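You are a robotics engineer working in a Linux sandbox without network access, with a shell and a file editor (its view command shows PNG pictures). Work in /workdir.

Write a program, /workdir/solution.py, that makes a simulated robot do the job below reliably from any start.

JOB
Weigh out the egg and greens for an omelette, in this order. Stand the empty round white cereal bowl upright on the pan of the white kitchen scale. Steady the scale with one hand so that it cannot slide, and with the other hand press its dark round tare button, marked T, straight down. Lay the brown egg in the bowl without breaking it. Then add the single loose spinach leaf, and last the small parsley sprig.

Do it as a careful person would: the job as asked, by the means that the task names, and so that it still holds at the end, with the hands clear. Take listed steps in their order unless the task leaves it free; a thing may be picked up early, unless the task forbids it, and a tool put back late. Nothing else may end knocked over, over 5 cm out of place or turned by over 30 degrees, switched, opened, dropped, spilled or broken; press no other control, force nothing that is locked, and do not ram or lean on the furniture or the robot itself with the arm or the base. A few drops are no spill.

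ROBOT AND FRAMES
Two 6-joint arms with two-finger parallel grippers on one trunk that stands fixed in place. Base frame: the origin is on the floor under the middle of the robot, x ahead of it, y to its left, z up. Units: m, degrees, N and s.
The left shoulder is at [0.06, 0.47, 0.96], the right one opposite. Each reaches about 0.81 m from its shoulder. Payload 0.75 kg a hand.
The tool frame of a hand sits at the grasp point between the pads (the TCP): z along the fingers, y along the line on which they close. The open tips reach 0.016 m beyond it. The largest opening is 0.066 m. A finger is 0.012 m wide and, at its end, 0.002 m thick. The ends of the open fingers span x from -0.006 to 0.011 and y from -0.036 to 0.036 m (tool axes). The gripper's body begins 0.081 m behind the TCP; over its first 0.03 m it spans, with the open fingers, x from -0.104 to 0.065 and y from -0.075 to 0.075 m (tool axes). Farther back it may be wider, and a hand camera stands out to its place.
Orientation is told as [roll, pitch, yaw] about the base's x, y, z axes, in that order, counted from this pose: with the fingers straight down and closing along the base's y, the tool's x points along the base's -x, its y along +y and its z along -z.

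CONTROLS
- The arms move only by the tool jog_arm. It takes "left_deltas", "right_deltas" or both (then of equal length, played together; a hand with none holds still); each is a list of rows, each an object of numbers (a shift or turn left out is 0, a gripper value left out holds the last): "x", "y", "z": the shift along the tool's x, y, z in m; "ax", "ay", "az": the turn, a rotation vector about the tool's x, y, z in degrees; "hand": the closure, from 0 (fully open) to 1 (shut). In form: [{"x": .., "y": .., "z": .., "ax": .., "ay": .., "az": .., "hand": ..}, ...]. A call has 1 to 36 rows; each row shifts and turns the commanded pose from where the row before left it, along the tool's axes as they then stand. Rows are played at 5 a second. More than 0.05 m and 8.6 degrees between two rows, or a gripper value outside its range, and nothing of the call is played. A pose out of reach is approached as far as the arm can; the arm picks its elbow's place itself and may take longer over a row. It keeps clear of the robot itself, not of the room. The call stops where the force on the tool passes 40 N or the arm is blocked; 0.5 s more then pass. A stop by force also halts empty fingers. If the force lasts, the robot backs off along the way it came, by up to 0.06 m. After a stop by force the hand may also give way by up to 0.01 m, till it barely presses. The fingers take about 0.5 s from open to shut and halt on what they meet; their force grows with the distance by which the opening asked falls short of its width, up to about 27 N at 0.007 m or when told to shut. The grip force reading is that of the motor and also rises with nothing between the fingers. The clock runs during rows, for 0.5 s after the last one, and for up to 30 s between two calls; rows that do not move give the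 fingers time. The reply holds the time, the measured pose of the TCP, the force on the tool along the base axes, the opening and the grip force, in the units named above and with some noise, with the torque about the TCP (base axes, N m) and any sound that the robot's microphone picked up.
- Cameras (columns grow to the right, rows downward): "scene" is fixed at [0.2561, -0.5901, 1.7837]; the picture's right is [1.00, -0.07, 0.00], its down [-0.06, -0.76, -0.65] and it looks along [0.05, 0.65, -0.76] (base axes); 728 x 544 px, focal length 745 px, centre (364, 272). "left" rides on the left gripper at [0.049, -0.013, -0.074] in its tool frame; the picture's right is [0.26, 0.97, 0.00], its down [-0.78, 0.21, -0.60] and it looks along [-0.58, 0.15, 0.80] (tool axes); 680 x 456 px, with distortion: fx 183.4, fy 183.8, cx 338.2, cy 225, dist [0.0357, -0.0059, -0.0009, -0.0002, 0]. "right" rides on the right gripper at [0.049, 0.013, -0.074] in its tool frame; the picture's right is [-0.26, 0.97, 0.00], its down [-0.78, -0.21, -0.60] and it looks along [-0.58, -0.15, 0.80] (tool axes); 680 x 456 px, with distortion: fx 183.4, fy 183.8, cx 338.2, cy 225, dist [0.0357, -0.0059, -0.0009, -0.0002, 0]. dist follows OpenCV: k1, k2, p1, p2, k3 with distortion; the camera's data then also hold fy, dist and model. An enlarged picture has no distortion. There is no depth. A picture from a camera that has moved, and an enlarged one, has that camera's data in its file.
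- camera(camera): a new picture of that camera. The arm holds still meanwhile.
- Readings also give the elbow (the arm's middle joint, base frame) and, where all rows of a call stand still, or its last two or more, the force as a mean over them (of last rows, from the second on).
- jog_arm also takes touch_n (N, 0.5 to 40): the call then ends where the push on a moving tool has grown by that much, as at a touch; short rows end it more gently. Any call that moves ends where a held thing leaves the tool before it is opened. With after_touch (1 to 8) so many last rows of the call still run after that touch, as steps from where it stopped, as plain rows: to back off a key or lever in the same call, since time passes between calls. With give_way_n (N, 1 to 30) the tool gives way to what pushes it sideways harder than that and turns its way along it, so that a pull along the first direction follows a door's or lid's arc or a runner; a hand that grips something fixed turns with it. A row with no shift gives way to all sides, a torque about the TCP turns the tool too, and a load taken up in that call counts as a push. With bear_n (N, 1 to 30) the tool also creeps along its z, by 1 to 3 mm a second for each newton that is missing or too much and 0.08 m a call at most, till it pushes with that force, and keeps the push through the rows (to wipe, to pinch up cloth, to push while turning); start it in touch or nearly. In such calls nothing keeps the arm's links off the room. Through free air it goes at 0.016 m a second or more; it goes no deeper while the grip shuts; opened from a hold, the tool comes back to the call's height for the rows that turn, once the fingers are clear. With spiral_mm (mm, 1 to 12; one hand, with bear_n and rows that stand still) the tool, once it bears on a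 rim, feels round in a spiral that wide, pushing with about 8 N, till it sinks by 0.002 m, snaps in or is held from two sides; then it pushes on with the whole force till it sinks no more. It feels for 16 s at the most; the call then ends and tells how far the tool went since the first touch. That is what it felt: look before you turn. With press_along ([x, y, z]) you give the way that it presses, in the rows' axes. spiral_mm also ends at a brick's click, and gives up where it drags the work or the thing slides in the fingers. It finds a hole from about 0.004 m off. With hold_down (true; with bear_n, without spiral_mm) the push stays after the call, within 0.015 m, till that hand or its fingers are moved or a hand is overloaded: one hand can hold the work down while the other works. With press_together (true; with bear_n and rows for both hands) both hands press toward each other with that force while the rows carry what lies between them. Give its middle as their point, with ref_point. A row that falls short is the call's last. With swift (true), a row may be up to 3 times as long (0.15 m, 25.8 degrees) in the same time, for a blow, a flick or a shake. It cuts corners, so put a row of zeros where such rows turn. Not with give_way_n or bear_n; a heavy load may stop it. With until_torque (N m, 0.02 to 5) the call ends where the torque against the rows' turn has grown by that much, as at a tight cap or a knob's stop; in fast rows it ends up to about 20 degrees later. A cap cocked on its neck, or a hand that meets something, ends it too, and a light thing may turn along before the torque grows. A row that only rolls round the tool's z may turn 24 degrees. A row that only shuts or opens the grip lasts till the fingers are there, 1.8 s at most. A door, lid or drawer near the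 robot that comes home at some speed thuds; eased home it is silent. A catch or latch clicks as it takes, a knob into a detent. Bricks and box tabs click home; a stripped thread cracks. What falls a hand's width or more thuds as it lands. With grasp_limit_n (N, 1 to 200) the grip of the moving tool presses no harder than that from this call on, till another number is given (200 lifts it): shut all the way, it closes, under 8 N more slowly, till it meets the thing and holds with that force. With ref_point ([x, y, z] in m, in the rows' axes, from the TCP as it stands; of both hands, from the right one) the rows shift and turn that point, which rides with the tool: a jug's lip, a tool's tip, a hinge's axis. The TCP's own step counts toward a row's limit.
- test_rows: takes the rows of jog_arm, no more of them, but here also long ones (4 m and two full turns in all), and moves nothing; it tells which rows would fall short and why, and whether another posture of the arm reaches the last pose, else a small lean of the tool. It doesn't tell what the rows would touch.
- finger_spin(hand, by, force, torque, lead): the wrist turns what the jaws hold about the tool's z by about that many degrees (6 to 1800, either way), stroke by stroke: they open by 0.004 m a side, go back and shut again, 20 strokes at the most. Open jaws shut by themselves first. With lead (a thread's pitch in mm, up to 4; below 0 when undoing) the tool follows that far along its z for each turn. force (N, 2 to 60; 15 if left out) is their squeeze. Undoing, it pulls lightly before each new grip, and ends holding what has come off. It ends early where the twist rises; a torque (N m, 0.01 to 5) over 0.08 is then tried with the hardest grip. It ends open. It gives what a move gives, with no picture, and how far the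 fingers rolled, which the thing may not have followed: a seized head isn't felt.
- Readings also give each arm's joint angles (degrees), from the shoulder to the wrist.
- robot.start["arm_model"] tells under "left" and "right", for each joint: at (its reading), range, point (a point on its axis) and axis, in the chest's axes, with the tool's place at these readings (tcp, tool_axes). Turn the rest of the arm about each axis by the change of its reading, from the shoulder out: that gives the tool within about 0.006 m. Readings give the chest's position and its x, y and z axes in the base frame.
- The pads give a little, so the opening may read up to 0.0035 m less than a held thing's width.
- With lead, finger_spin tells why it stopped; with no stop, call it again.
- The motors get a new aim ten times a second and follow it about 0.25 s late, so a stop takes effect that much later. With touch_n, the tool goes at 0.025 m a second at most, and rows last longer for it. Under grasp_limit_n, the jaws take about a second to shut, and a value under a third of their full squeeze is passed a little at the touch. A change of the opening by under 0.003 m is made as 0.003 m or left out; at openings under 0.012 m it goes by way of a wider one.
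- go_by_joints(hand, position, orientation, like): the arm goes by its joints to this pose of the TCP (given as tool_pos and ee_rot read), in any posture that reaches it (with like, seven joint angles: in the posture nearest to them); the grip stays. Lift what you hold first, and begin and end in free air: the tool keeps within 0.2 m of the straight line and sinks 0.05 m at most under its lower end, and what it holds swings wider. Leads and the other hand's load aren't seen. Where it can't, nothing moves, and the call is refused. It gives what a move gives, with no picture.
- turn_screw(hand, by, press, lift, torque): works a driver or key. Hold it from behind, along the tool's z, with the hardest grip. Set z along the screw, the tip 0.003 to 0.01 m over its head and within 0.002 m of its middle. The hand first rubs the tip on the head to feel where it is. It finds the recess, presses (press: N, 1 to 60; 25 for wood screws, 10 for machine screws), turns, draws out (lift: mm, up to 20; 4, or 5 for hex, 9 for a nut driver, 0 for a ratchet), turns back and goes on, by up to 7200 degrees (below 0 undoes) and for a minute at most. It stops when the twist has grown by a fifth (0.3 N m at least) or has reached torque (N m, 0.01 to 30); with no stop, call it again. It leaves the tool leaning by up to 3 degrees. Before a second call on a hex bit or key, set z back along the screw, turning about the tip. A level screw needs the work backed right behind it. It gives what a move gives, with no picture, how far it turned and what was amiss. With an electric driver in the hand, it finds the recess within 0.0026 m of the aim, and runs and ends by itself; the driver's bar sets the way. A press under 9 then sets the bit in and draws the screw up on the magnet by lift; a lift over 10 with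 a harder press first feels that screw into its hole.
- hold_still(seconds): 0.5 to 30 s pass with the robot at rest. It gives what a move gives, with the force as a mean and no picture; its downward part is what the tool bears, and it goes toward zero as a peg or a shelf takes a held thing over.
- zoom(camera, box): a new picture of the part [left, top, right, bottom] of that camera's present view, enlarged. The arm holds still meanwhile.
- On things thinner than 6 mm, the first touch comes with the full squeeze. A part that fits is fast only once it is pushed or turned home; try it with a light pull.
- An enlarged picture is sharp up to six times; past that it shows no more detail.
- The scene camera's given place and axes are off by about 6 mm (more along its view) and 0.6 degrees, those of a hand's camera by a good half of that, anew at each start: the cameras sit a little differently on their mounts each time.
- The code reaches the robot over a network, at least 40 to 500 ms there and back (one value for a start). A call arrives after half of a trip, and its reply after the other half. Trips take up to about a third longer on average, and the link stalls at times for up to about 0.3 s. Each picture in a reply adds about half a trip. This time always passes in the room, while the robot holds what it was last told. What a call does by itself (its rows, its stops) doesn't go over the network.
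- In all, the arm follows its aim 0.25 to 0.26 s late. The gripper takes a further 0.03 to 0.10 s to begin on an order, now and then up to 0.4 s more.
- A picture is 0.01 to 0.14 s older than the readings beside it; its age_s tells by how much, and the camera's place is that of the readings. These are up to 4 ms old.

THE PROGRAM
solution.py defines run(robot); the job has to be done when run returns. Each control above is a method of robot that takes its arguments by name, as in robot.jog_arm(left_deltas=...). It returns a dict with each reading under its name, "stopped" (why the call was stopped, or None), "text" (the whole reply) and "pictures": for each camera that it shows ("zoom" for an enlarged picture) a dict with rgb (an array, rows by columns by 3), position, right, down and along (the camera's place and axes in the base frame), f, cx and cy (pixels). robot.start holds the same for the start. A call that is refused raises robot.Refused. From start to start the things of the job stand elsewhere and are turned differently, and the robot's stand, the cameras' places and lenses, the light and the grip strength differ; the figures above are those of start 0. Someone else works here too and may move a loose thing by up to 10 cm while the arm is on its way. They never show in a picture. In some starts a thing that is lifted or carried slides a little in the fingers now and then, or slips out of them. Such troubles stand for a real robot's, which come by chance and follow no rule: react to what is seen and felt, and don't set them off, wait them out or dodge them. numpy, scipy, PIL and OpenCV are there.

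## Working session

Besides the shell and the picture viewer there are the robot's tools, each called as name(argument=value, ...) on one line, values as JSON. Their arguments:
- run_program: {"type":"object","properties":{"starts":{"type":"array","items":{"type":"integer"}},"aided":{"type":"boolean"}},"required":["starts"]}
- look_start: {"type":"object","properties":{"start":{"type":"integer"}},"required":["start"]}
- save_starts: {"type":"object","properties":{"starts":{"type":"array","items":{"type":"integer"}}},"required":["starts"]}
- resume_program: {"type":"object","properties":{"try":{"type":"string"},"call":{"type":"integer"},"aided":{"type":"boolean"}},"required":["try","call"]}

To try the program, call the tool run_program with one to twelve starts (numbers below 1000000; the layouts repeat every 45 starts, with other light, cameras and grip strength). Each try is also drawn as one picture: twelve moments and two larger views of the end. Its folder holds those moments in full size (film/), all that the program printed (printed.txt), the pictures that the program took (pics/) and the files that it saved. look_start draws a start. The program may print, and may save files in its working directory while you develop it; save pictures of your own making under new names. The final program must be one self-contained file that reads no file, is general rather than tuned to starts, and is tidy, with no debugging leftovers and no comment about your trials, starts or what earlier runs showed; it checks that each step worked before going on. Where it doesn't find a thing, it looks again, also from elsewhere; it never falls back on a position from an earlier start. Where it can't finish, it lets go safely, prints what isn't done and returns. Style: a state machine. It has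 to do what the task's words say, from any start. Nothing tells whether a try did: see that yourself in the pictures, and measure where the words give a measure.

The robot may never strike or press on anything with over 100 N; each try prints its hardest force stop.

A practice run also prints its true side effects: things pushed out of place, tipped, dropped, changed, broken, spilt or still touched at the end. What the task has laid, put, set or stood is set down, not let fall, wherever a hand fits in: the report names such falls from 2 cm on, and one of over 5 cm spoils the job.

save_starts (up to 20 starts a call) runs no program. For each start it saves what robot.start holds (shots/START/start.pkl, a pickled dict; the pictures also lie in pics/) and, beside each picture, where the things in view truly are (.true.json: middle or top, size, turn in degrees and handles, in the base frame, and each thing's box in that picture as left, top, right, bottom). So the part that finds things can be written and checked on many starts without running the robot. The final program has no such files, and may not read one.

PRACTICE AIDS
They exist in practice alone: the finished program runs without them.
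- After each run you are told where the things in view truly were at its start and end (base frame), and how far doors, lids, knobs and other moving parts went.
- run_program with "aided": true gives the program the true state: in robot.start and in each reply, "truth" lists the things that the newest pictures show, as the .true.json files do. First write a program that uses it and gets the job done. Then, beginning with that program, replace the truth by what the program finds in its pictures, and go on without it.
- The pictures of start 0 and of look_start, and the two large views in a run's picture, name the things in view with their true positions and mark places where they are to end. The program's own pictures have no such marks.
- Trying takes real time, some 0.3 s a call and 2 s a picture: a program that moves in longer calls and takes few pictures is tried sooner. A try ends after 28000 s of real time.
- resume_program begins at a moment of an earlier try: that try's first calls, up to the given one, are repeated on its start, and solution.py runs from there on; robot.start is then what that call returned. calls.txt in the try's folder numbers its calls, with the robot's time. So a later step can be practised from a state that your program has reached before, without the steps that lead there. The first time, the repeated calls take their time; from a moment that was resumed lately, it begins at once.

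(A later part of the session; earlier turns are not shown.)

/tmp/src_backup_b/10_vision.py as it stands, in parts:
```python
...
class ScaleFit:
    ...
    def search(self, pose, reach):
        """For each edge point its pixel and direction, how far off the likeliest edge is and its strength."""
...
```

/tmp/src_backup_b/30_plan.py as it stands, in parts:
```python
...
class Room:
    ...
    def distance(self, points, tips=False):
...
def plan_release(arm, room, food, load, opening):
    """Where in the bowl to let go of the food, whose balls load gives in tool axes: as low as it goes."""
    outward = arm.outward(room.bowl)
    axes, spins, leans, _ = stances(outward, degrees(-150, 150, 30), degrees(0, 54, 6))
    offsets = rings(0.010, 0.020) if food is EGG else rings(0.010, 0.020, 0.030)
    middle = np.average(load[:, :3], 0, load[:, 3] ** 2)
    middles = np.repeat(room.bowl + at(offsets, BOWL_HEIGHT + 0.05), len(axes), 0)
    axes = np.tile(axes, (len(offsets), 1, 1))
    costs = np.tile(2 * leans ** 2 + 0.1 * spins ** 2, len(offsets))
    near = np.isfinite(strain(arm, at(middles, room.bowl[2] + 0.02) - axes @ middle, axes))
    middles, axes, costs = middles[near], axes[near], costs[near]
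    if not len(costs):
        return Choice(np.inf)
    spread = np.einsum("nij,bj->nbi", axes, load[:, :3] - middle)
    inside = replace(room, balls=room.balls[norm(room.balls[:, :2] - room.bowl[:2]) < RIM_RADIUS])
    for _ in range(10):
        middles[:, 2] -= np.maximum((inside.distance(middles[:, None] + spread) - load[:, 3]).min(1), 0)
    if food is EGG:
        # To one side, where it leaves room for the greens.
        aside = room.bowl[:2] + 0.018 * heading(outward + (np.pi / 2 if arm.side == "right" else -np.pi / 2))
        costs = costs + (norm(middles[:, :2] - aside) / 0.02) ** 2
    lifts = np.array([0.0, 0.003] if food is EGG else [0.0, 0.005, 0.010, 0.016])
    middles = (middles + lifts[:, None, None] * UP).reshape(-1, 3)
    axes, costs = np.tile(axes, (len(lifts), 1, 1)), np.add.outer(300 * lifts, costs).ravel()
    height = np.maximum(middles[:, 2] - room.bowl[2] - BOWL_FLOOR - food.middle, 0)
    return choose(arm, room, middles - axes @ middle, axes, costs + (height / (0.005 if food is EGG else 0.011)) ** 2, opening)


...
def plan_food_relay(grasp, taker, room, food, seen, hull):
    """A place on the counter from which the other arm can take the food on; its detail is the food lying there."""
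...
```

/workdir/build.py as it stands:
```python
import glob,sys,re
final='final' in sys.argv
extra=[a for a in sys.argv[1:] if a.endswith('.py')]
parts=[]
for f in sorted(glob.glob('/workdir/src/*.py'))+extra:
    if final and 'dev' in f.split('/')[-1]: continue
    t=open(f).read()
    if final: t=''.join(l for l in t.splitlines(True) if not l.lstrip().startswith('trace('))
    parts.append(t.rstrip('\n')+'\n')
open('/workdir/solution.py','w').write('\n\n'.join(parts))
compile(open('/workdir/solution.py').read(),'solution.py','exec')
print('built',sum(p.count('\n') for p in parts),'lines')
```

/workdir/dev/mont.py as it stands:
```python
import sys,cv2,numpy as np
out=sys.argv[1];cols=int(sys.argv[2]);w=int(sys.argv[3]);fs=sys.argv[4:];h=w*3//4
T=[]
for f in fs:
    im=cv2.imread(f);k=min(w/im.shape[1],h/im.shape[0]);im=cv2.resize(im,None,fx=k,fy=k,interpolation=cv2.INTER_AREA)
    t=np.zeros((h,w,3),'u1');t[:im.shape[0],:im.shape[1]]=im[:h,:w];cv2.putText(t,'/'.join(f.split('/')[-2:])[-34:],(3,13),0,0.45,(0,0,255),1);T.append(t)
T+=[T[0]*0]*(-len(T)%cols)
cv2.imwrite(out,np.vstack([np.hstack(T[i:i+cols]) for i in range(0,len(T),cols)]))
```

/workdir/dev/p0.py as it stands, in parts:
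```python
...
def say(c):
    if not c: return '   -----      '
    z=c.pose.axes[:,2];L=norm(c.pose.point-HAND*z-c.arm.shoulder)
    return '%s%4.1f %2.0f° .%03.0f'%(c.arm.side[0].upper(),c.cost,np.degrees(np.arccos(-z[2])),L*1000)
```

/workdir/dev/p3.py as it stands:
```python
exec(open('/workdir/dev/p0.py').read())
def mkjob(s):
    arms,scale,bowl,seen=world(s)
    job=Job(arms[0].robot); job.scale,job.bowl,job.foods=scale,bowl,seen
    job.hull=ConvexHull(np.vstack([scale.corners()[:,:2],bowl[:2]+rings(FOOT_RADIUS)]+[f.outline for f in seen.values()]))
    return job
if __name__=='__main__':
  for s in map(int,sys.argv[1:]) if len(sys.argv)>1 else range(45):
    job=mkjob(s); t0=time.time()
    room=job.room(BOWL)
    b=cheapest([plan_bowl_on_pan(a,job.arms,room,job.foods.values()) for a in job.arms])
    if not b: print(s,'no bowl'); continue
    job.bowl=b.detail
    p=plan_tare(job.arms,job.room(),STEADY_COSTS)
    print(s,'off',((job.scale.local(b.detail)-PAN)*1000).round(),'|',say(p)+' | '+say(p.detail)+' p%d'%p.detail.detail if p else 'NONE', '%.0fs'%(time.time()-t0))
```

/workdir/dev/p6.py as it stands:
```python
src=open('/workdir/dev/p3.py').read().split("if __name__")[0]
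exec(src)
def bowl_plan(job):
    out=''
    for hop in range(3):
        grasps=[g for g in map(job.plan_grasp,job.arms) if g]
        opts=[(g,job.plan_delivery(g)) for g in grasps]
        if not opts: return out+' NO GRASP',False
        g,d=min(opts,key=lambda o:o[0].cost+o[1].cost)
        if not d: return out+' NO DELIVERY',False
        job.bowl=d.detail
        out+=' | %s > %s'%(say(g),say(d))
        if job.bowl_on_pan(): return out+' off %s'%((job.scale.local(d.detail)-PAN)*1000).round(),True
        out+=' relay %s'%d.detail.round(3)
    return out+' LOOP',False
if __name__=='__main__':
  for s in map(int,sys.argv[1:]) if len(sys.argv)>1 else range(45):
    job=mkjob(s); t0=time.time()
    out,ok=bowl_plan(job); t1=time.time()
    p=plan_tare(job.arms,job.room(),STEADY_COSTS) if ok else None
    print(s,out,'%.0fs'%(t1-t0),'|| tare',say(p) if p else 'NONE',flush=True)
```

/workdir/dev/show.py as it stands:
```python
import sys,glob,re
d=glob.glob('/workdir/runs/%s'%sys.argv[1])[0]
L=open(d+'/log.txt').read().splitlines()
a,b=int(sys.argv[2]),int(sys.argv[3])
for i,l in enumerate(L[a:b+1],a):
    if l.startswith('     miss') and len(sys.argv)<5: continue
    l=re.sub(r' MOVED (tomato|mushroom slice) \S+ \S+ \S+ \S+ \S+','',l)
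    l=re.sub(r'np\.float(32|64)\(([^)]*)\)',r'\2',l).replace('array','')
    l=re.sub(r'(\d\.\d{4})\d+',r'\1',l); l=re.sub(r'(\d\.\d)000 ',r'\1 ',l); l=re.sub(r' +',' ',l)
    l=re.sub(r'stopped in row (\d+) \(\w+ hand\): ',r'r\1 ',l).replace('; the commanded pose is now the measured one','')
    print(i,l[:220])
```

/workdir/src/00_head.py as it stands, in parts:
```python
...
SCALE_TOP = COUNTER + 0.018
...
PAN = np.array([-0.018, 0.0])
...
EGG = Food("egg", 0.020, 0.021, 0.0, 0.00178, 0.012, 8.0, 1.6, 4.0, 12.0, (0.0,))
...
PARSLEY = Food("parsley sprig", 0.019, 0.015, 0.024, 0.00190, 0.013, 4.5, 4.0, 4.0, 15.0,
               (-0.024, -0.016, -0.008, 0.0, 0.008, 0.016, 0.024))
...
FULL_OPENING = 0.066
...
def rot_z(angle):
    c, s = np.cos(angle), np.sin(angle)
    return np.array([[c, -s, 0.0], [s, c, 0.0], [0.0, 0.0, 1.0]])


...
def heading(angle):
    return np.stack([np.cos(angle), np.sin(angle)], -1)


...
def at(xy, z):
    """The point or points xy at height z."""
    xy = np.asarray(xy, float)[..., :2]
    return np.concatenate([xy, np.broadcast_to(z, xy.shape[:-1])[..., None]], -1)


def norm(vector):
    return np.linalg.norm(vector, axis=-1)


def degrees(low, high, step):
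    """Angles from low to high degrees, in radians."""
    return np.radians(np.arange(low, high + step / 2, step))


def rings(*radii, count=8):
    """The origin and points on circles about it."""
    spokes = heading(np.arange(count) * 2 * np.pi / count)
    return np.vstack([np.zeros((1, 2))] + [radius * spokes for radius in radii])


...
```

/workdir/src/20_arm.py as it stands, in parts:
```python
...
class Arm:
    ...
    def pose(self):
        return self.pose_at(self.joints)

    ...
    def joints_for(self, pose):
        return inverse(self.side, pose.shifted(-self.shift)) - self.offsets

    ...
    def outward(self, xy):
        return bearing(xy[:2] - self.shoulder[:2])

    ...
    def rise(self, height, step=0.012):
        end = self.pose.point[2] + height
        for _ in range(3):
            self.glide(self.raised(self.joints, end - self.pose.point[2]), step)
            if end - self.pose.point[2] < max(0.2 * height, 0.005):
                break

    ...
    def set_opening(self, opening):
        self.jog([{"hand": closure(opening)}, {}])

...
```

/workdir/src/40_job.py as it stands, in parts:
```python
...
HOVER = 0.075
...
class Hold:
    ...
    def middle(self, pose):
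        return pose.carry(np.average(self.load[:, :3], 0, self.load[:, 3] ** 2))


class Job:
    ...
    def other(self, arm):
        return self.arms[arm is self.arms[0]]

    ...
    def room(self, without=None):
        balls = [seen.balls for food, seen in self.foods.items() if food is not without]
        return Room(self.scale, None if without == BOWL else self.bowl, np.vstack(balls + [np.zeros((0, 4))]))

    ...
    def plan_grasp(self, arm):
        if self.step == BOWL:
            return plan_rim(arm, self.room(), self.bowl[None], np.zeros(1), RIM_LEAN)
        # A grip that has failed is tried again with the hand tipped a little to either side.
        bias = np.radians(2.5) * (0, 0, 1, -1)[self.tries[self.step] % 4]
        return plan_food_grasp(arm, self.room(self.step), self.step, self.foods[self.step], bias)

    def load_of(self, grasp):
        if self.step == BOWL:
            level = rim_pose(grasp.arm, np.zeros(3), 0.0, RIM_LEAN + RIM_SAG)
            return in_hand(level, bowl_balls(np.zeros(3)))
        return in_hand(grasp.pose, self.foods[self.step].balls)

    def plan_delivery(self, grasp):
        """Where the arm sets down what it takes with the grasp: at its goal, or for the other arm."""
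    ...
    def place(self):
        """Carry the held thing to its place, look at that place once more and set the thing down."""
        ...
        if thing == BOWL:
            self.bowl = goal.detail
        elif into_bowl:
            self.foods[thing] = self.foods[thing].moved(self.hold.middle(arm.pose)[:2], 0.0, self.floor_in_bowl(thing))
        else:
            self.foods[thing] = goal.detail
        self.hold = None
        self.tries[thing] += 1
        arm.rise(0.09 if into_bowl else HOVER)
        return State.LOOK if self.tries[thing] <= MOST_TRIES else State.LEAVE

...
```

```bash
cd /workdir && python3 dev/show.py 031_start81 445 475 | grep -v "miss \[" | cut -c1-170; echo; python3 dev/show.py 031_start87 100 128 | grep -v "miss \[" | cut -c1-200; echo; python3 dev/show.py 031_start84 325 352 | grep -v "miss \[" | cut -c1-170; python3 dev/mont.py /tmp/m.png 4 400 $(for s in 80 81 82 83 84 85 86 87 88 89 90 98; do ls runs/031_start$s/v*.jpg | tail -1; done)
```

```text
446 at grasp [-1.2367 -0.0944 -1.7699]
447  jog right 345.5 2 [ 0.3712 -0.0391 0.9177] L 0.555 F 12 1.0 o 0.0254 | [0.371, -0.018, 0.921] tilt 21
448  jog right 346.4 1 [ 0.3713 -0.0391 0.9177] L 0.555 F 14 0.2 o 0.0252 | [0.371, -0.018, 0.921] tilt 21
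449  jog right 348.3 6 [ 0.3724 -0.0377 0.9479] L 0.555 F 17 -2.7 o 0.0252 | [0.372, -0.017, 0.952] tilt 25
451 ===== PLACE parsley sprig
452 goal right cost 11.1 lean 36 L 0.581 roll -58 at [ 0.6097 -0.0932 0.9878] open 0.035 1407
453  jog right 356.3 35 [ 0.6037 -0.1018 1.0782] L 0.577 F 12 -1.7 o 0.0252 | [0.583, -0.108, 1.064] tilt 31
455  look right v044
456 bowl [(0.5376, ([ 0.6059, -0.1275, 0.918 ]))]
457  jog right 358.7 7 [ 0.6085 -0.0931 1.014 ] L 0.580 F 32 -8.4 o 0.0252 | [0.586, -0.1, 1.002] tilt 25
459  jog right 360.0 3 [ 0.6109 -0.0918 1.0045] L 0.582 F 16 -0.9 o 0.0252 | [0.588, -0.099, 0.993] tilt 25
461  jog right 360.8 1 [ 0.6109 -0.0905 1.0022] L 0.582 F 13 0.1 o 0.0250 | [0.588, -0.098, 0.991] tilt 22
462  jog right 361.7 1 [ 0.6111 -0.0903 0.9998] L 0.582 F 23 -3.5 o 0.0248 | [0.589, -0.097, 0.989] tilt 18
463  jog right 362.6 1 [ 0.6112 -0.0902 0.9995] L 0.582 F 7 5.0 o 0.0248 | [0.589, -0.097, 0.989] tilt 18
464  jog right 363.4 1 [ 0.6115 -0.0899 0.9994] L 0.582 F 8 7.5 o 0.0248 | [0.589, -0.097, 0.989] tilt 18
465 landed 0.0066 [1.0101 1.6624 5.6582]
466  jog right 364.5 2 [ 0.6122 -0.0896 0.9908] L 0.583 F 14 7.0 o 0.0347 | [0.593, -0.105, 0.987] tilt 53
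467  jog right 367.0 9 [ 0.6016 -0.0966 1.0873] L 0.582 F 32 9.4 o 0.0347 | [0.595, -0.114, 1.07] tilt 64
469 ===== LOOK parsley sprig
470  jog right 370.6 14 [ 0.5508 -0.131 1.0916] L 0.567 F 29 7.8 o 0.0659 | [0.578, -0.09, 0.985] tilt 80 MOVED parsley sprig [0.595, -0.114, 1.07]->[0.578, -0.09, 0.985]
472  look right v045
473 scale (Scale(xy=([ 0.5942, -0.1252]), angle=2.9447), 0.0714)
474 bowl [(0.8660, ([ 0.6056, -0.1285, 0.918 ]))]
475 food parsley sprig (([ 0.5812, -0.0968]), -158, 0.06, 0.035, True, 0.9500)

100 bowl [(0.9326, ([0.5081, 0.0702, 0.918 ]))]
101 ===== NEXT cereal bowl
102 ===== TARE cereal bowl
103 tare right cost 2.1 lean 16 L 0.562 roll -3 at [0.4062 0.0085 0.9387] open 0.000 left cost 1.1 lean 32 L 0.417 roll -6 at [0.3948 0.1288 0.9346] open 0.000 0
104  jog left 79.0 7 [0.3959 0.1278 0.9865] L 0.438 F 18 1.0 o 0.0 | [0.518, 0.069, 0.952] tilt 0
106  look scene v012
107 scale (Scale(xy=([0.4858, 0.0685]), angle=3.2339), 0.8250)
108  jog left 81.7 5 [0.3947 0.1287 0.9601] L 0.434 F 4 3.8 o 0.0 | [0.518, 0.069, 0.952] tilt 0
110  jog left 83.1 3 [0.3953 0.1281 0.946 ] L 0.436 F 14 -0.6 o 0.0 | [0.518, 0.069, 0.952] tilt 0
112  jog left 84.2 1 [0.3956 0.1279 0.9416] L 0.437 F 13 -0.5 o 0.0 | [0.518, 0.069, 0.952] tilt 0
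113  jog left 85.2 1 [0.3955 0.1278 0.9386] L 0.437 F 13 -0.9 o 0.0 | [0.518, 0.069, 0.952] tilt 0
114  jog left 86.3 1 [0.3958 0.1277 0.9355] L 0.437 F 8 2.5 o 0.0 | [0.518, 0.069, 0.952] tilt 0
115  jog left 87.4 1 [0.3961 0.1275 0.9321] L 0.438 F 16 1.0 o 0.0 | [0.518, 0.069, 0.952] tilt 0
116  jog left 88.5 1 [0.3964 0.1272 0.9321] L 0.438 F 11 6.2 o 0.0 | [0.518, 0.069, 0.952] tilt 0
117  jog left 89.5 1 [0.3966 0.1271 0.9319] L 0.438 F 16 11.1 o 0.0 | [0.518, 0.069, 0.952] tilt 0
118  jog left 90.5 1 [0.3967 0.1273 0.9315] L 0.438 F 19 13.0 o 0.0 | [0.518, 0.069, 0.952] tilt 0
119  jog left 91.6 1 [0.3969 0.1271 0.9315] L 0.438 F 25 14.9 o 0.0 | [0.518, 0.069, 0.952] tilt 0
120 steady [ 2.1237 -1.6179 -3.0336]
121  jog right 96.8 22 [0.4019 0.0096 0.9878] L 0.565 F 27 -5.8 o 0.0330 | [0.518, 0.069, 0.952] tilt 0 other z 0.9337 Fz 14.8
123  look right v013
124 button [-1.3954 -0.9506]
125  jog right 98.7 2 [0.4046 0.01 0.9812] L 0.565 F 10 7.4 o 0.0 | [0.518, 0.068, 0.952] tilt 0 MOVED cereal bowl [0.516, 0.07, 0.955]->[0.518, 0.068, 0.952] other z 0.9337 Fz 15.4
127  jog right 100.3 4 [0.4034 0.0059 0.9596] L 0.564 F 6 5.5 o 0.0 | [0.518, 0.068, 0.952] tilt 0 other z 0.9337 Fz 15.6

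325 ===== PLACE spinach leaf
326 goal right cost 10.3 lean 30 L 0.575 roll -1 at [ 0.5408 -0.0418 0.9721] open 0.050 31
327  jog right 257.0 22 [ 0.5336 -0.0455 1.0525] L 0.588 F 33 -10.0 o 0.0398 | [0.543, -0.038, 1.035] tilt 27
329  look right v032
330 bowl [(0.7315, ([ 0.5448, -0.0383, 0.918 ]))]
331  jog right 259.0 6 [ 0.5446 -0.04 1.0002] L 0.590 F 34 -8.5 o 0.0398 | [0.553, -0.033, 0.982] tilt 24
333  jog right 260.4 4 [ 0.5418 -0.0436 0.9798] L 0.587 F 15 9.9 o 0.0398 | [0.549, -0.038, 0.963] tilt 39
335  jog right 261.2 1 [ 0.5414 -0.0436 0.9733] L 0.588 F 20 -1.8 o 0.0398 | [0.547, -0.04, 0.957] tilt 48
336  jog right 261.9 1 [ 0.5411 -0.0431 0.9729] L 0.588 F 12 2.5 o 0.0398 | [0.547, -0.04, 0.957] tilt 48
337  jog right 262.7 1 [ 0.5408 -0.0422 0.9719] L 0.588 F 11 8.2 o 0.0394 | [0.546, -0.04, 0.957] tilt 49
338 landed 0.0006 [-1.4968 -1.2139 -0.1961]
339  jog right 264.4 2 [ 0.5409 -0.0417 0.9694] L 0.587 F 14 3.2 o 0.0499 | [0.54, -0.044, 0.947] tilt 46 MOVED egg [0.562, -0.016, 0.947]->[0.565, -0.019, 0.948]
340  jog right 265.7 9 [ 0.5396 -0.0412 0.9841] L 0.588 F 11 6.1 o 0.0499 STOP r4 the force on the tool passed its limit at 40 N (the readings are from after the stop) | 
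341 SETBACK the right arm was r4 the force on the tool passed its limit at 40 N (the readings are from after the stop)
342 ===== RECOVER spinach leaf
343  jog right 267.0 4 [ 0.5397 -0.0419 0.9958] L 0.588 F 17 -3.0 o 0.0499 | [0.54, -0.044, 0.947] tilt 46
345  jog right 268.2 3 [ 0.5384 -0.0423 1.0091] L 0.588 F 12 -4.2 o 0.0499 | [0.54, -0.044, 0.947] tilt 46
347 ===== NEXT spinach leaf
348 ===== LOOK spinach leaf
349  jog right 271.1 11 [ 0.4925 -0.0843 1.089 ] L 0.566 F 29 7.9 o 0.0659 | [0.54, -0.044, 0.947] tilt 46
351  look right v033
352 scale (Scale(xy=([ 0.5261, -0.0354]), angle=3.1262), 0.1964)
```

View /tmp/m.png

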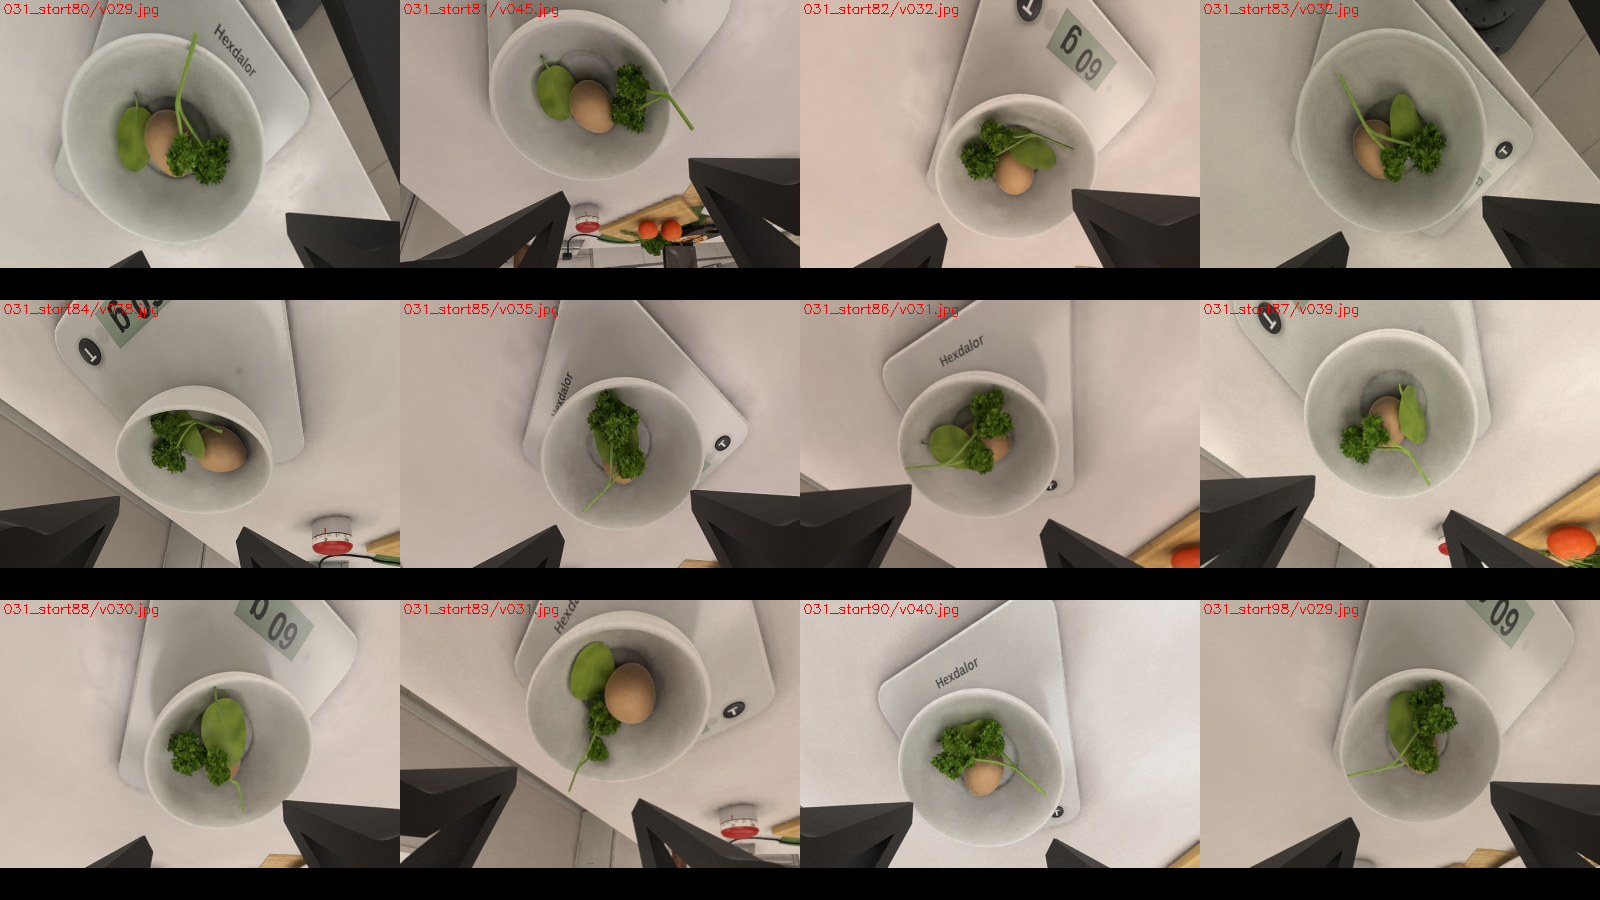

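```bash
cd /workdir && cat > dev/egg.py <<'EOF'
import sys,glob,re,numpy as np
for pat in sys.argv[1:]:
  for d in sorted(glob.glob('/workdir/runs/%s*'%pat)):
    try: L=open(d+'/log.txt').read().splitlines()
    except: continue
    st='';state='';bowl=None;out=[];goal=''
    for l in L:
        if l.startswith('====='): state,st=l.split(None,2)[1:]
        m=re.search(r'\| \[(\S+), (\S+), (\S+)\] tilt (\d+)',l)
        if st=='egg' and l.startswith('goal'): out=[];goal=l
        if st=='egg' and l.startswith('landed'): out=out[-1:]+['L%.0f'%(1000*float(l.split()[1]))]
        if m and l.startswith('  jog'):
            p=np.array([float(m[i]) for i in (1,2,3,4)])
            if st=='cereal bowl': bowl=p
            if st=='egg' and state in('PLACE','LOOK'):
                side=l.split()[1]; sh=np.array([.06,.47 if 'left' in goal else -.47]); u=bowl[:2]-sh; u/=np.linalg.norm(u); v=np.array([-u[1],u[0]])*(-1 if 'left' in goal else 1)
                o=1000*(p[:2]-bowl[:2]); out.append('(%3.0f,%3.0f z%2.0f t%3.0f)'%(o@u,o@v,1000*p[2]-900,p[3]))
    m=re.search(r'goal (\w).*lean (\d+) L \S+ roll (\S+)',goal)
    if m: print(d[-7:],m[1],'lean %2s roll %4s'%(m[2],m[3]),' '.join(out[:5]))
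EOF
python3 dev/egg.py 028 030 031
```

```text
start56 r lean 18 roll    1 ( -3,  1 z47 t121) L7 (  6, -0 z45 t 98) (  6, -0 z45 t 98) (  6, -0 z45 t 98)
start57 l lean 24 roll   -0 ( -2,  3 z46 t103) L5 ( -1,  2 z45 t 98) ( -1,  2 z45 t 98) ( -1,  2 z45 t 98)
start58 r lean 12 roll    3 ( -3,  1 z45 t 98) L6 ( -3,  1 z45 t 98) ( -3,  1 z45 t 98) ( -3,  1 z45 t 98)
start59 r lean 24 roll   -2 (  9,  0 z47 t119) L8 ( 15, -4 z45 t 98) ( 15, -4 z45 t 98) ( 15, -4 z45 t 98)
start60 r lean 24 roll   -1 ( 18,  3 z47 t 84) L9 ( 22,  4 z46 t 91) ( 21,  4 z46 t 91) ( 21,  4 z46 t 91)
start61 l lean 18 roll    6 (  4,  2 z48 t 81) L6 ( 10, -1 z45 t 98) ( 10, -1 z45 t 98) ( 10, -1 z45 t 98)
start62 r lean 24 roll   -3 ( 14,  5 z46 t 94) L8 ( 16,  5 z45 t 98) ( 16,  5 z45 t 98) ( 16,  5 z45 t 98)
start63 l lean 18 roll    1 (  8,  3 z45 t 95) L8 ( 10,  3 z45 t 98) ( 10,  3 z45 t 98) ( 10,  3 z45 t 98)
start64 r lean 12 roll    2 (  6,  2 z45 t108) L7 (  6,  3 z45 t109) (  6,  3 z45 t109) (  6,  3 z45 t109)
start65 r lean  0 roll   -1 (  0,  0 z45 t 99) L6 (  1, -1 z45 t 98) (  1, -1 z45 t 98) (  1, -1 z45 t 98)
start66 r lean 18 roll   -7 (  3,  1 z47 t 86) L5 (  8,  0 z45 t 98) (  8,  0 z45 t 98) (  8,  0 z45 t 98)
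start67 r lean 24 roll   24 ( 11,  6 z45 t110) L9 ( 10,  4 z45 t109) ( 17,  6 z45 t 98) ( 17,  6 z45 t 98)
start68 r lean  0 roll   -5 (  5,  2 z45 t 98) L9 (  5,  2 z45 t 98) (  5,  2 z45 t 98) (  5,  2 z45 t 98)
start69 r lean 24 roll   -0 (  2, -1 z47 t123) L6 (  9, -2 z45 t101) ( 10, -2 z45 t 98) ( 10, -2 z45 t 98)
start70 r lean 18 roll    3 (  1, -1 z47 t115) L8 (  7, -1 z45 t 98) (  7, -1 z45 t 98) (  7, -1 z45 t 98)
start71 r lean 24 roll   -1 (  8,  1 z47 t 82) L8 ( 15,  2 z45 t 98) ( 15,  2 z45 t 98) ( 15,  2 z45 t 98)
start72 l lean 24 roll  -30 (  8,  7 z47 t 87) L8 ( 14,  9 z45 t 98) ( 14,  9 z45 t 98) ( 14,  9 z45 t 98)
start73 r lean 12 roll    6 (  7,  1 z47 t 86) L6 ( 11,  1 z45 t 98) ( 11,  1 z45 t 98) ( 11,  1 z45 t 98)
start74 r lean 18 roll   -3 (  4,  0 z47 t116) L8 ( 11, -1 z45 t 98) ( 11, -1 z45 t 98) ( 11, -1 z45 t 98)
start75 r lean 12 roll   -4 (  1,  1 z45 t 99) L5 (  1,  1 z45 t 98) (  1,  1 z45 t 98) (  1,  1 z45 t 98)
start77 r lean  6 roll    1 (  1, -2 z45 t 99) L7 (  2, -1 z45 t 98) (  2, -1 z45 t 98) (  2, -1 z45 t 98)
start78 l lean 24 roll   -1 ( 11,  4 z49 t 73) L7 ( 18,  6 z45 t 94) ( 18,  6 z45 t 94) ( 18,  6 z45 t 94)
start79 l lean 18 roll    1 (  3,  4 z45 t 95) L5 (  3,  4 z45 t 98) (  3,  4 z45 t 98) (  3,  4 z45 t 98)
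start80 r lean  0 roll    3 ( -1,  0 z45 t 98) L6 ( -1,  0 z45 t 98) ( -1,  0 z45 t 98) ( -1,  0 z45 t 98)
start81 r lean 24 roll   -2 (  6,  1 z47 t 84) L6 ( 10,  3 z45 t 98) ( 10,  3 z45 t 98) ( 10,  3 z45 t 98)
start82 r lean 18 roll   -3 ( -2, -1 z46 t114) L8 (  4, -1 z45 t 98) (  4, -1 z45 t 98) (  4, -1 z45 t 98)
start83 r lean  0 roll   -2 ( -0, -3 z45 t 98) L6 ( -1, -2 z45 t 98) ( -1, -2 z45 t 98) ( -1, -2 z45 t 98)
start84 r lean 30 roll  150 ( 18,  2 z54 t 63) L6 ( 24,  6 z47 t 79) ( 24,  4 z47 t 80) ( 24,  4 z47 t 80)
start85 r lean 12 roll   -0 (  5, -1 z46 t 92) L6 (  7, -2 z45 t 98) (  7, -2 z45 t 98) (  7, -2 z45 t 98)
start86 r lean 24 roll    4 ( -1,  2 z48 t 81) L6 (  6,  2 z45 t 98) (  6,  2 z45 t 98) (  6,  2 z45 t 98)
start87 l lean 18 roll   -4 (  4,  2 z46 t 88) L8 (  8,  2 z45 t 98) (  8,  2 z45 t 98) (  8,  2 z45 t 98)
start88 r lean 18 roll    1 (  2, -4 z47 t 83) L10 (  7, -4 z45 t 98) (  7, -4 z45 t 98) (  7, -4 z45 t 98)
start89 r lean 24 roll   33 (  7,  6 z48 t 80) L6 ( 15,  6 z45 t 98) ( 15,  6 z45 t 98) ( 15,  6 z45 t 98)
start90 l lean  6 roll   -3 (  4,  2 z45 t 99) L5 (  3,  1 z45 t 98) (  3,  1 z45 t 98) (  3,  1 z45 t 98)
start98 r lean 12 roll   -3 (  4,  1 z45 t 96) L6 (  4,  0 z45 t 98) (  4,  0 z45 t 98) (  4,  0 z45 t 98)
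```

```bash
cd /workdir && python3 - <<'EOF'
p='src/30_plan.py'
t=open(p).read()
old='''    offsets = rings(0.010, 0.020) if food is EGG else rings(0.010, 0.020, 0.030)
'''
new='''    offsets = (rings(0.007, 0.014) if food is EGG else rings(0.010, 0.020, 0.030)) @ rot_z(outward)[:2, :2].T
'''
assert old in t; t=t.replace(old,new)
old=t[t.index("        # To one side, where it leaves room"):t.index("    lifts = np.array([0.0, 0.003]")]
new='''        # At the far side of the bowl's floor, where it leaves room for the greens.
        costs = costs + (norm(middles[:, :2] - room.bowl[:2] - 0.014 * heading(outward)) / 0.009) ** 2
'''
t=t.replace(old,new)
open(p,'w').write(t)
p='src/40_job.py'
t=open(p).read()
old='''        arm.rise(0.09 if into_bowl else HOVER)
'''
new='''        if thing is PARSLEY:
            # Its tufts may catch between the fingers.
            arm.rise(0.018)
            arm.set_opening(min(goal.opening + 0.016, FULL_OPENING))
        arm.rise(goal.pose.point[2] + (0.09 if into_bowl else HOVER) - arm.pose.point[2])
'''
assert old in t; t=t.replace(old,new)
open(p,'w').write(t)
EOF
python3 build.py; cat dev/p7.py; cat > dev/p10.py <<'EOF'
exec(open('/workdir/dev/p3.py').read().split("if __name__")[0])
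for s in range(int(sys.argv[1]),45,2):
    job=mkjob(s); job.bowl=at(job.scale.place(PAN),SCALE_TOP); job.step=EGG
    opts=[(g,job.plan_delivery(g)) for g in map(job.plan_grasp,job.arms) if g]
    g,d=min(opts,key=lambda o:o[0].cost+o[1].cost)
    if isinstance(d.detail,Sighting):
        job.foods[EGG]=d.detail; g=job.plan_grasp(job.other(g.arm)); d=job.plan_delivery(g); r='relay'
    else: r=''
    m=Hold(g,job.load_of(g)).middle(d.pose); o=(m-job.bowl)[:2]@rot_z(g.arm.outward(job.bowl))[:2,:2]
    print(s,say(g),say(d),(o*1000).round(),round(1000*(m[2]-job.bowl[2])),r,flush=True)
EOF
(OMP_NUM_THREADS=1 python3 dev/p10.py 0 > /tmp/a.txt & OMP_NUM_THREADS=1 python3 dev/p10.py 1 > /tmp/b.txt; wait); sort -n /tmp/a.txt /tmp/b.txt
```

```text
built 1934 lines
exec(open('/workdir/dev/p6.py').read().split("if __name__=='__main__':\n  for")[0])
def food_plan(job,food):
    job.step=food; out=''
    for hop in range(3):
        grasps=[g for g in map(job.plan_grasp,job.arms) if g]
        opts=[(g,job.plan_delivery(g)) for g in grasps]
        if not opts: return out+' NO GRASP',False
        g,d=min(opts,key=lambda o:o[0].cost+o[1].cost)
        if not d: return out+' NO DELIVERY',False
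        out+=' %s>%s'%(say(g),say(d))
        if not isinstance(d.detail,Sighting):
            job.foods[food]=job.foods[food].moved(Hold(g,job.load_of(g)).middle(d.pose)[:2],0.0,job.bowl[2]+BOWL_FLOOR)
            return out,True
        job.foods[food]=d.detail; out+=' relay%s'%d.detail.xy.round(3)
    return out+' LOOP',False
if __name__=='__main__':
  for s in map(int,sys.argv[1:]):
    job=mkjob(s); bowl_plan(job); res=[]
    for f in FOODS:
        t0=time.time(); out,ok=food_plan(job,f); res.append(out+(' %.0fs'%(time.time()-t0) if time.time()-t0>8 else ''))
    print(s,' |'.join(res),flush=True)
0 L 0.4  8° .553 L 2.5 12° .543 [ 7. -0.] 29 relay
1 R 0.0  0° .527 R 6.8 24° .592 [7. 0.] 31 
2 R 2.9 24° .451 R 2.1 24° .574 [14.  0.] 31 
3 R 0.1  0° .547 R 4.5 24° .584 [ 7. -0.] 29 
4 R 1.6  0° .529 R 5.4 24° .580 [14. -0.] 32 
5 R 2.4  0° .454 R 4.2 12° .568 [ 7. -0.] 32 
6 L 4.1 25° .577 L 0.7 12° .545 [14. -0.] 30 
7 R 0.5  8° .506 R 3.3 24° .558 [7. 0.] 30 
8 R 0.3  8° .543 R 2.5 18° .555 [ 7. -0.] 29 
9 R 1.8  8° .496 R 3.6 24° .577 [14. -0.] 33 
10 R 0.0  0° .321 R 2.5 18° .556 [ 7. -0.] 29 
11 R 0.8 11° .560 R 4.2 24° .567 [7. 0.] 28 
13 R 0.3  0° .397 R 2.5 18° .565 [ 7. -0.] 30 
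15 R 0.1  0° .531 R 3.5 24° .569 [7. 0.] 28 
17 R 2.0 11° .567 R 7.5 24° .586 [ 7. -0.] 27 
19 R 0.6  8° .442 R 2.2  6° .564 [ 7. -0.] 29 
21 R 0.9  0° .515 R 5.1 24° .576 [14.  0.] 31 
23 R 0.0  0° .431 R 1.8 12° .542 [14. -0.] 31 
25 R 0.8  0° .483 R 4.3 24° .572 [14.  0.] 31 
27 L 2.0  8° .565 L 6.7 24° .581 [ 7. -0.] 28 relay
29 R 0.4  0° .468 R 3.4 18° .574 [7. 0.] 31 
31 R 0.0  0° .426 R 3.5 24° .576 [ 7. -0.] 29 
33 L 0.2  8° .562 L 3.6 24° .578 [ 7. -0.] 29 relay
35 R 0.0  0° .518 R 2.0 12° .526 [7. 0.] 30 
37 R 2.0  0° .516 R 4.3 18° .572 [ 7. -0.] 29 Traceback (most recent call last):
  File "/workdir/dev/p10.py", line 9, in <module>
    m=Hold(g,job.load_of(g)).middle(d.pose); o=(m-job.bowl)[:2]@rot_z(g.arm.outward(job.bowl))[:2,:2]
  File "/workdir/src/40_job.py", line 34, in middle
    return pose.carry(np.average(self.load[:, :3], 0, self.load[:, 3] ** 2))
           ^^^^^^^^^^
AttributeError: 'NoneType' object has no attribute 'carry'
Traceback (most recent call last):
  File "/workdir/dev/p10.py", line 9, in <module>
    m=Hold(g,job.load_of(g)).middle(d.pose); o=(m-job.bowl)[:2]@rot_z(g.arm.outward(job.bowl))[:2,:2]
  File "/workdir/src/40_job.py", line 34, in middle
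    return pose.carry(np.average(self.load[:, :3], 0, self.load[:, 3] ** 2))
           ^^^^^^^^^^
AttributeError: 'NoneType' object has no attribute 'carry'
```

```bash
cd /workdir && sed -i 's/rings(0.007, 0.014) if food is EGG/rings(0.006, 0.011, 0.016) if food is EGG/; s/room.bowl\[:2\] - 0.014 \* heading(outward)) \/ 0.009/room.bowl[:2] - 0.016 * heading(outward)) \/ 0.009/' src/30_plan.py && python3 build.py && sed -i 's/job.bowl\[2\]+BOWL_FLOOR)/job.floor_in_bowl(food))/; s/            job.foods\[food\]=job.foods\[food\].moved(Hold/            out+=" %s"%((Hold(g,job.load_of(g)).middle(d.pose)-job.bowl)@rot_z(g.arm.outward(job.bowl))*1000).round().astype(int)\n&/' dev/p7.py && (OMP_NUM_THREADS=1 python3 dev/p7.py $(seq 0 2 44) > /tmp/a.txt 2>&1 & OMP_NUM_THREADS=1 python3 dev/p7.py $(seq 1 2 44) > /tmp/b.txt 2>&1; wait); sort -n /tmp/a.txt /tmp/b.txt | sed 's/relay\[[^]]*\]/~/g; s/  */ /g' | cut -c1-230
```

```text
built 1934 lines
0 R 0.3 0° .511>R 9.4 0° .555 ~ L 0.4 8° .553>L 2.6 12° .547 [11 0 29] | R 0.0 0° .487>R15.5 0° .552 ~ L 0.4 0° .569>L 9.1 6° .537 [-30 0 44] | L 0.0 0° .315>L 7.2 18° .508 [-20 0 56]
1 R 0.0 0° .527>R 5.0 24° .586 [11 0 32] | R 0.1 0° .366>R11.1 24° .572 [-10 0 48] | L 0.0 0° .459>L 9.2 24° .570 [-20 0 57]
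2 R 3.9 32° .403>R 1.2 24° .568 [16 0 29] | R 0.0 0° .329>R 9.3 24° .547 [-10 0 45] | R 1.2 17° .572>R 7.7 30° .531 [-10 0 54]
3 R 0.1 0° .547>R 4.2 24° .573 [ 6 0 29] | R 0.0 0° .418>R10.2 18° .576 [-20 0 46] | R 0.1 8° .566>R 8.6 24° .558 [-20 0 58]
4 R 1.8 8° .508>R 4.5 24° .567 [11 0 29] | R 0.0 0° .407>R 9.7 24° .552 [-10 0 46] | L 0.0 0° .361>L10.8 18° .572 [-14 14 56]
5 R 2.4 0° .454>R 4.2 18° .550 [11 0 29] | R 0.1 0° .382>R 9.0 12° .549 [-20 0 46] | R 2.4 31° .574>R 6.7 12° .549 [-21 21 53]
6 L 4.1 25° .577>L 0.9 6° .563 [11 0 29] | R 0.1 0° .445>R14.5 0° .544 ~ L 0.1 0° .538>L 8.5 6° .532 [-30 0 43] | L 0.5 0° .307>L 6.0 6° .549 [-30 0 53]
7 R 0.7 8° .506>R 2.3 18° .574 [11 0 29] | R 0.1 0° .420>R 9.5 12° .573 [-20 0 46] | L 0.2 0° .435>L 9.0 12° .582 [ 0 -30 55]
8 R 0.3 8° .543>R 2.7 18° .558 [11 0 29] | R 0.0 0° .337>R 7.6 0° .587 [-30 0 35] | R 0.1 0° .542>R 6.3 18° .539 [-20 0 54]
9 R 1.8 8° .496>R 3.3 24° .568 [11 0 34] | R 0.1 0° .514>R 9.0 18° .563 [-20 0 42] | R 0.5 11° .567>R 7.9 18° .567 [-20 0 54]
10 R 0.0 0° .321>R 2.3 18° .560 [11 0 29] | R 0.0 0° .466>R 8.5 6° .568 [-30 0 40] | R 1.7 38° .563>R 8.4 18° .577 [ 21 -21 56]
11 R 0.8 11° .560>R 4.1 18° .577 [ 6 0 28] | R 0.0 0° .427>R 9.7 18° .559 [-20 0 45] | L 0.0 0° .408>L 9.7 30° .559 [-20 0 55]
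12 R 3.2 8° .561>R17.0 8° .556 ~ L 3.4 15° .551>L 7.4 24° .583 [11 0 32] | R 0.0 0° .466>R17.2 0° .573 ~ L 0.9 8° .570>L 9.9 24° .560 [-20 0 45] | L 0.0 0° .499>L 7.6 30° .549 [-10 0 54]
13 R 0.3 0° .397>R 2.4 18° .559 [11 0 29] | R 2.9 0° .496>R 8.7 6° .569 [-30 0 41] | L 0.1 0° .373>L11.2 30° .577 [-20 0 53]
14 R 1.0 0° .480>R 4.9 24° .580 [11 0 30] | R 0.0 0° .519>R 9.8 24° .565 [-10 0 46] | L 0.0 0° .422>L 9.9 36° .553 [ 21 -21 57]
15 R 0.1 0° .531>R 4.0 24° .569 [16 0 31] | R 0.0 0° .433>R 8.9 18° .561 [-20 0 42] | R 3.4 34° .576>R 8.3 30° .559 [ 14 -14 58]
16 R 1.4 8° .563>R11.4 8° .553 ~ L 1.6 0° .565>L 4.2 18° .575 [11 0 29] | R 0.1 0° .405>R15.7 0° .554 ~ L 0.2 0° .571>L 9.3 12° .573 [-20 0 46] | L 0.0 0° .446>L 7.1 18° .556 [-20 0 56]
17 R 2.0 11° .567>R 5.8 24° .583 [11 0 31] | R 0.1 0° .538>R 9.8 24° .566 [-10 0 46] | L 0.0 0° .383>L 9.4 6° .555 [-14 -14 59]
18 R 2.0 0° .412>R12.7 0° .522 ~ L 2.1 8° .568>L 4.9 24° .560 [11 0 30] | R 0.0 0° .402>R14.1 0° .533 ~ L 0.6 0° .577>L 7.9 18° .556 [-20 0 40] | L 0.1 0° .518>L 5.6 18° .567 [-20 0 52]
19 R 0.6 8° .442>R 2.5 12° .546 [11 0 29] | R 0.1 0° .392>R 6.3 0° .558 [-30 0 39] | R 0.2 0° .493>R 6.5 0° .559 [-30 0 52]
20 R 0.5 0° .390>R 2.9 6° .536 [ 6 0 29] | R 0.0 0° .313>R 8.1 6° .510 [-30 0 43] | R 0.1 0° .555>R 7.8 6° .521 [-21 21 54]
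21 R 0.9 0° .515>R 4.3 24° .567 [11 0 31] | R 0.2 0° .421>R 9.5 18° .564 [-20 0 44] | R 3.9 28° .568>R 6.4 30° .532 [-20 0 53]
22 R 0.7 0° .477>R 4.4 24° .578 [16 0 32] | R 0.0 0° .460>R 9.2 18° .569 [-20 0 41] | R 0.0 0° .547>R 7.1 24° .551 [-20 0 52]
23 R 0.0 0° .431>R 1.9 18° .510 [11 0 30] | R 0.0 0° .389>R 9.8 12° .510 [-20 0 47] | R 2.6 38° .567>R 6.2 6° .551 [ 0 -30 48]
24 R 0.0 0° .514>R 8.6 0° .556 ~ L 0.2 0° .520>L 2.7 18° .562 [11 0 28] | R 0.0 0° .399>R14.9 30° .567 [-20 0 48] | L 0.1 0° .335>L 6.7 18° .542 [-20 0 54]
25 R 0.8 0° .483>R 4.0 24° .564 [16 0 32] | R 0.1 0° .421>R 7.7 12° .577 [-20 0 41] | R 2.7 45° .568>R 7.9 24° .558 [ 0 30 54]
26 R 0.0 0° .491>R 4.1 24° .570 [ 6 0 30] | R 0.0 0° .398>R10.2 18° .573 [-20 0 46] | R 0.4 15° .563>R 8.6 18° .576 [-21 21 54]
27 R 1.8 0° .478>R12.9 0° .563 ~ L 2.0 8° .565>L 5.1 24° .576 [11 0 31] | R 0.0 0° .489>R16.0 0° .560 ~ L 0.7 0° .577>L 9.5 18° .572 [-20 0 43] | L 0.0 0° .398>L 7.3 18° .575 [-20 0 54]
28 R 0.8 0° .497>R 3.4 18° .559 [11 0 29] | R 0.2 0° .433>R 9.5 6° .570 [-30 0 45] | R 0.9 23° .563>R 7.7 12° .558 [-30 0 57]
29 R 0.4 0° .468>R 3.4 18° .567 [11 0 31] | R 0.0 0° .459>R 8.1 6° .576 [-30 0 37] | L 0.0 0° .371>L12.2 36° .555 [-20 0 57]
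30 R 0.0 0° .386>R 2.7 18° .554 [11 0 28] | R 0.1 0° .334>R 6.7 0° .583 [-30 0 34] | R 0.2 8° .564>R 7.5 24° .514 [-20 0 55]
31 R 0.0 0° .426>R 3.9 24° .565 [ 6 0 29] | R 0.2 0° .489>R10.1 18° .567 [-20 0 46] | R 0.1 8° .561>R 8.4 24° .552 [-20 0 58]
32 R 3.4 0° .435>R 3.8 12° .542 [11 0 29] | R 0.1 0° .337>R 8.9 18° .499 [-20 0 44] | R 0.2 0° .484>R 6.3 0° .558 [-20 0 54]
33 R 0.0 0° .529>R 9.6 0° .555 ~ L 0.2 8° .562>L 3.9 24° .566 [ 6 0 29] | R 0.0 0° .407>R15.5 36° .574 [-10 0 52] | L 0.1 0° .440>L 7.9 18° .572 [-20 0 56]
34 R 0.1 8° .544>R 9.5 8° .559 ~ L 0.2 0° .546>L 3.4 18° .582 [11 0 30] | R 0.0 0° .440>R14.9 30° .579 [-20 0 47] | L 0.0 0° .414>L 6.6 18° .562 [-20 0 53]
35 R 0.0 0° .518>R 2.1 18° .509 [11 0 30] | R 0.0 0° .454>R 9.1 12° .507 [-20 0 46] | R 2.6 38° .574>R 5.8 0° .549 [-21 -21 51]
36 R 0.9 15° .563>R 6.8 24° .584 [ 6 0 29] | R 0.0 0° .456>R11.2 24° .575 [-10 0 48] | R 0.2 0° .557>R 8.2 24° .569 [-20 0 56]
37 R 2.0 0° .516>R 4.4 24° .555 [11 0 29] | R 0.0 0° .409>R 9.5 18° .553 [-20 0 45] | L 0.0 0° .346>L10.0 30° .576 [-20 0 56]
38 R 0.8 0° .494>R 3.3 12° .497 [11 0 29] | R 0.1 0° .377>R 9.2 0° .517 [-21 -21 44] | R 2.8 31° .565>R 4.6 18° .469 [-20 0 45]
39 NO DELIVERY | R 0.0 0° .498>R 6.9 30° .582 [10 0 26] | L 0.1 0° .400>L 8.9 42° .570 [ 0 0 56]
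40 R 0.1 0° .509>R 1.9 18° .565 [11 0 30] | R 0.0 0° .406>R 8.2 6° .573 [-30 0 40] | R 0.8 17° .565>R 8.0 12° .557 [-30 0 58]
41 R 0.0 0° .556>R 4.1 24° .580 [11 0 32] | R 0.0 0° .397>R10.8 18° .579 [-20 0 46] | R 0.5 11° .566>R 8.7 24° .560 [-20 0 56]
42 R 0.3 0° .553>R10.2 0° .555 ~ L 0.4 0° .544>L 2.8 18° .573 [11 0 29] | R 0.1 0° .420>R15.6 0° .554 ~ L 0.2 0° .570>L 9.3 18° .550 [-20 0 43] | L 0.1 0° .348>L 7.7 18° .555 [-20 0 55]
43 R 4.2 0° .550>R 5.2 24° .567 [11 0 31] | R 0.0 0° .374>R 9.3 18° .563 [-20 0 43] | R 3.3 31° .565>R 5.5 18° .571 [-21 -21 50]
44 R 0.3 0° .546>R 4.9 24° .574 [ 6 0 29] | R 0.0 0° .458>R10.4 18° .576 [-20 0 46] | L 0.2 0° .377>L 7.6 24° .560 [-20 0 51]
```

```bash
cd /workdir && python3 - <<'EOF'
p='src/30_plan.py'
t=open(p).read()
old=t[t.index("        costs = costs + (norm(middles[:, :2] - room.bowl[:2] - 0.016"):t.index("    lifts = np.array([0.0, 0.003]")]
new='''        costs = costs + np.minimum((norm(middles[:, :2] - room.bowl[:2] - 0.016 * heading(outward)) / 0.009) ** 2, 3.0)
'''
open(p,'w').write(t.replace(old,new))
EOF
python3 build.py; cat > dev/p11.py <<'EOF'
exec(open('/workdir/dev/p6.py').read().split("if __name__=='__main__':\n  for")[0])
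job=mkjob(int(sys.argv[1])); print(bowl_plan(job), job.bowl); job.step=EGG
for g in map(job.plan_grasp,job.arms):
    if not g: print('no grasp'); continue
    room=job.room(EGG)
    print('grasp',say(g),g.detail,g.opening,np.degrees(g.arm.joints_for(g.pose)).round())
    for a in job.arms: print('  goal',say(plan_release(a,room,EGG,job.load_of(g),min(g.detail+.01,FULL_OPENING))), 'dist %.3f'%a.distance(job.bowl))
    r=plan_food_relay(g,job.other(g.arm),room,EGG,job.foods[EGG],job.hull); print('  relay',r.cost)
EOF
python3 dev/p11.py 39; python3 dev/p11.py 12; grep "^grasp\|^goal" runs/031_start84/log.txt | cut -c1-130
```

```text
built 1934 lines
(' | L 0.0 16° .396 > L 7.3 22° .569 off [ 19. -11.]', True) [ 0.53 -0.02  0.92]
no grasp
grasp R 0.6  8° .518 0.046979056493833604 0.066 [ 37.  30.  74.   2.  70. -19.]
  goal    -----       dist 0.678
  goal    -----       dist 0.650
  relay 0.36024700329715864
(' | L 0.0 16° .326 > L 1.9 22° .519 off [ 11. -19.]', True) [0.55 0.09 0.92]
no grasp
grasp R 3.2  8° .561 0.056124969236507075 0.066 [ 34.  40.  56.   6.  80. -55.]
  goal L 7.5 24° .583 dist 0.625
  goal    -----       dist 0.743
  relay 3.44303344850363
grasp left cost 7.4 lean 16 L 0.393 roll 92 at [0.4127 0.2785 0.953 ] open 0.042 [0.475 0.248 0.9  ]
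grasp left cost 0.0 lean 16 L 0.385 roll 92 at [0.4051 0.2828 0.953 ] open 0.042 [0.4674 0.2524 0.9   ]
grasp left cost 7.4 lean 16 L 0.350 roll 92 at [0.3912 0.3501 0.953 ] open 0.042 [0.4574 0.3293 0.9   ]
grasp left cost 0.0 lean 16 L 0.342 roll 92 at [0.3821 0.3544 0.953 ] open 0.042 [0.4483 0.3338 0.9   ]
goal left cost 7.4 lean 22 L 0.554 roll 92 at [0.4521 0.0251 0.971 ] open 0.042 [ 0.5   -0.025  0.918]
grasp right cost 1.3 lean 16 L 0.538 roll -90 at [ 0.4536 -0.0804  0.971 ] open 0.042 [ 0.5048 -0.0337  0.918 ]
grasp right cost 0.0 lean 16 L 0.539 roll -90 at [ 0.4527 -0.0785  0.971 ] open 0.042 [ 0.5038 -0.0316  0.918 ]
goal right cost 1.3 lean 22 L 0.534 roll -90 at [ 0.4852 -0.0885  0.971 ] open 0.042 [ 0.5387 -0.0444  0.918 ]
grasp right cost 13.3 lean 8 L 0.506 roll -3 at [ 0.4616 -0.1636  0.9243] open 0.065 0.04341458361454423
grasp right cost 0.3 lean 8 L 0.505 roll -5 at [ 0.4605 -0.1644  0.9243] open 0.066 0.043668926089797735
goal right cost 11.9 lean 30 L 0.585 roll 150 at [ 0.5541 -0.0295  0.9501] open 0.049 629
grasp right cost 10.4 lean 0 L 0.489 roll 13 at [ 0.3454 -0.1056  0.917 ] open 0.062 0.04040078830254909
grasp right cost 0.0 lean 0 L 0.487 roll 12 at [ 0.3432 -0.1063  0.917 ] open 0.062 0.039862814408808754
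goal right cost 10.3 lean 30 L 0.575 roll -1 at [ 0.5408 -0.0418  0.9721] open 0.050 31
grasp left cost 15.2 lean 0 L 0.395 roll -23 at [0.3282 0.2287 0.922 ] open 0.056 0.03351331846366127
grasp left cost 0.0 lean 0 L 0.392 roll -23 at [0.3247 0.2308 0.922 ] open 0.054 0.032444232919502915
goal left cost 14.7 lean 48 L 0.574 roll 0 at [ 0.53   -0.0471  0.9887] open 0.043 215
```

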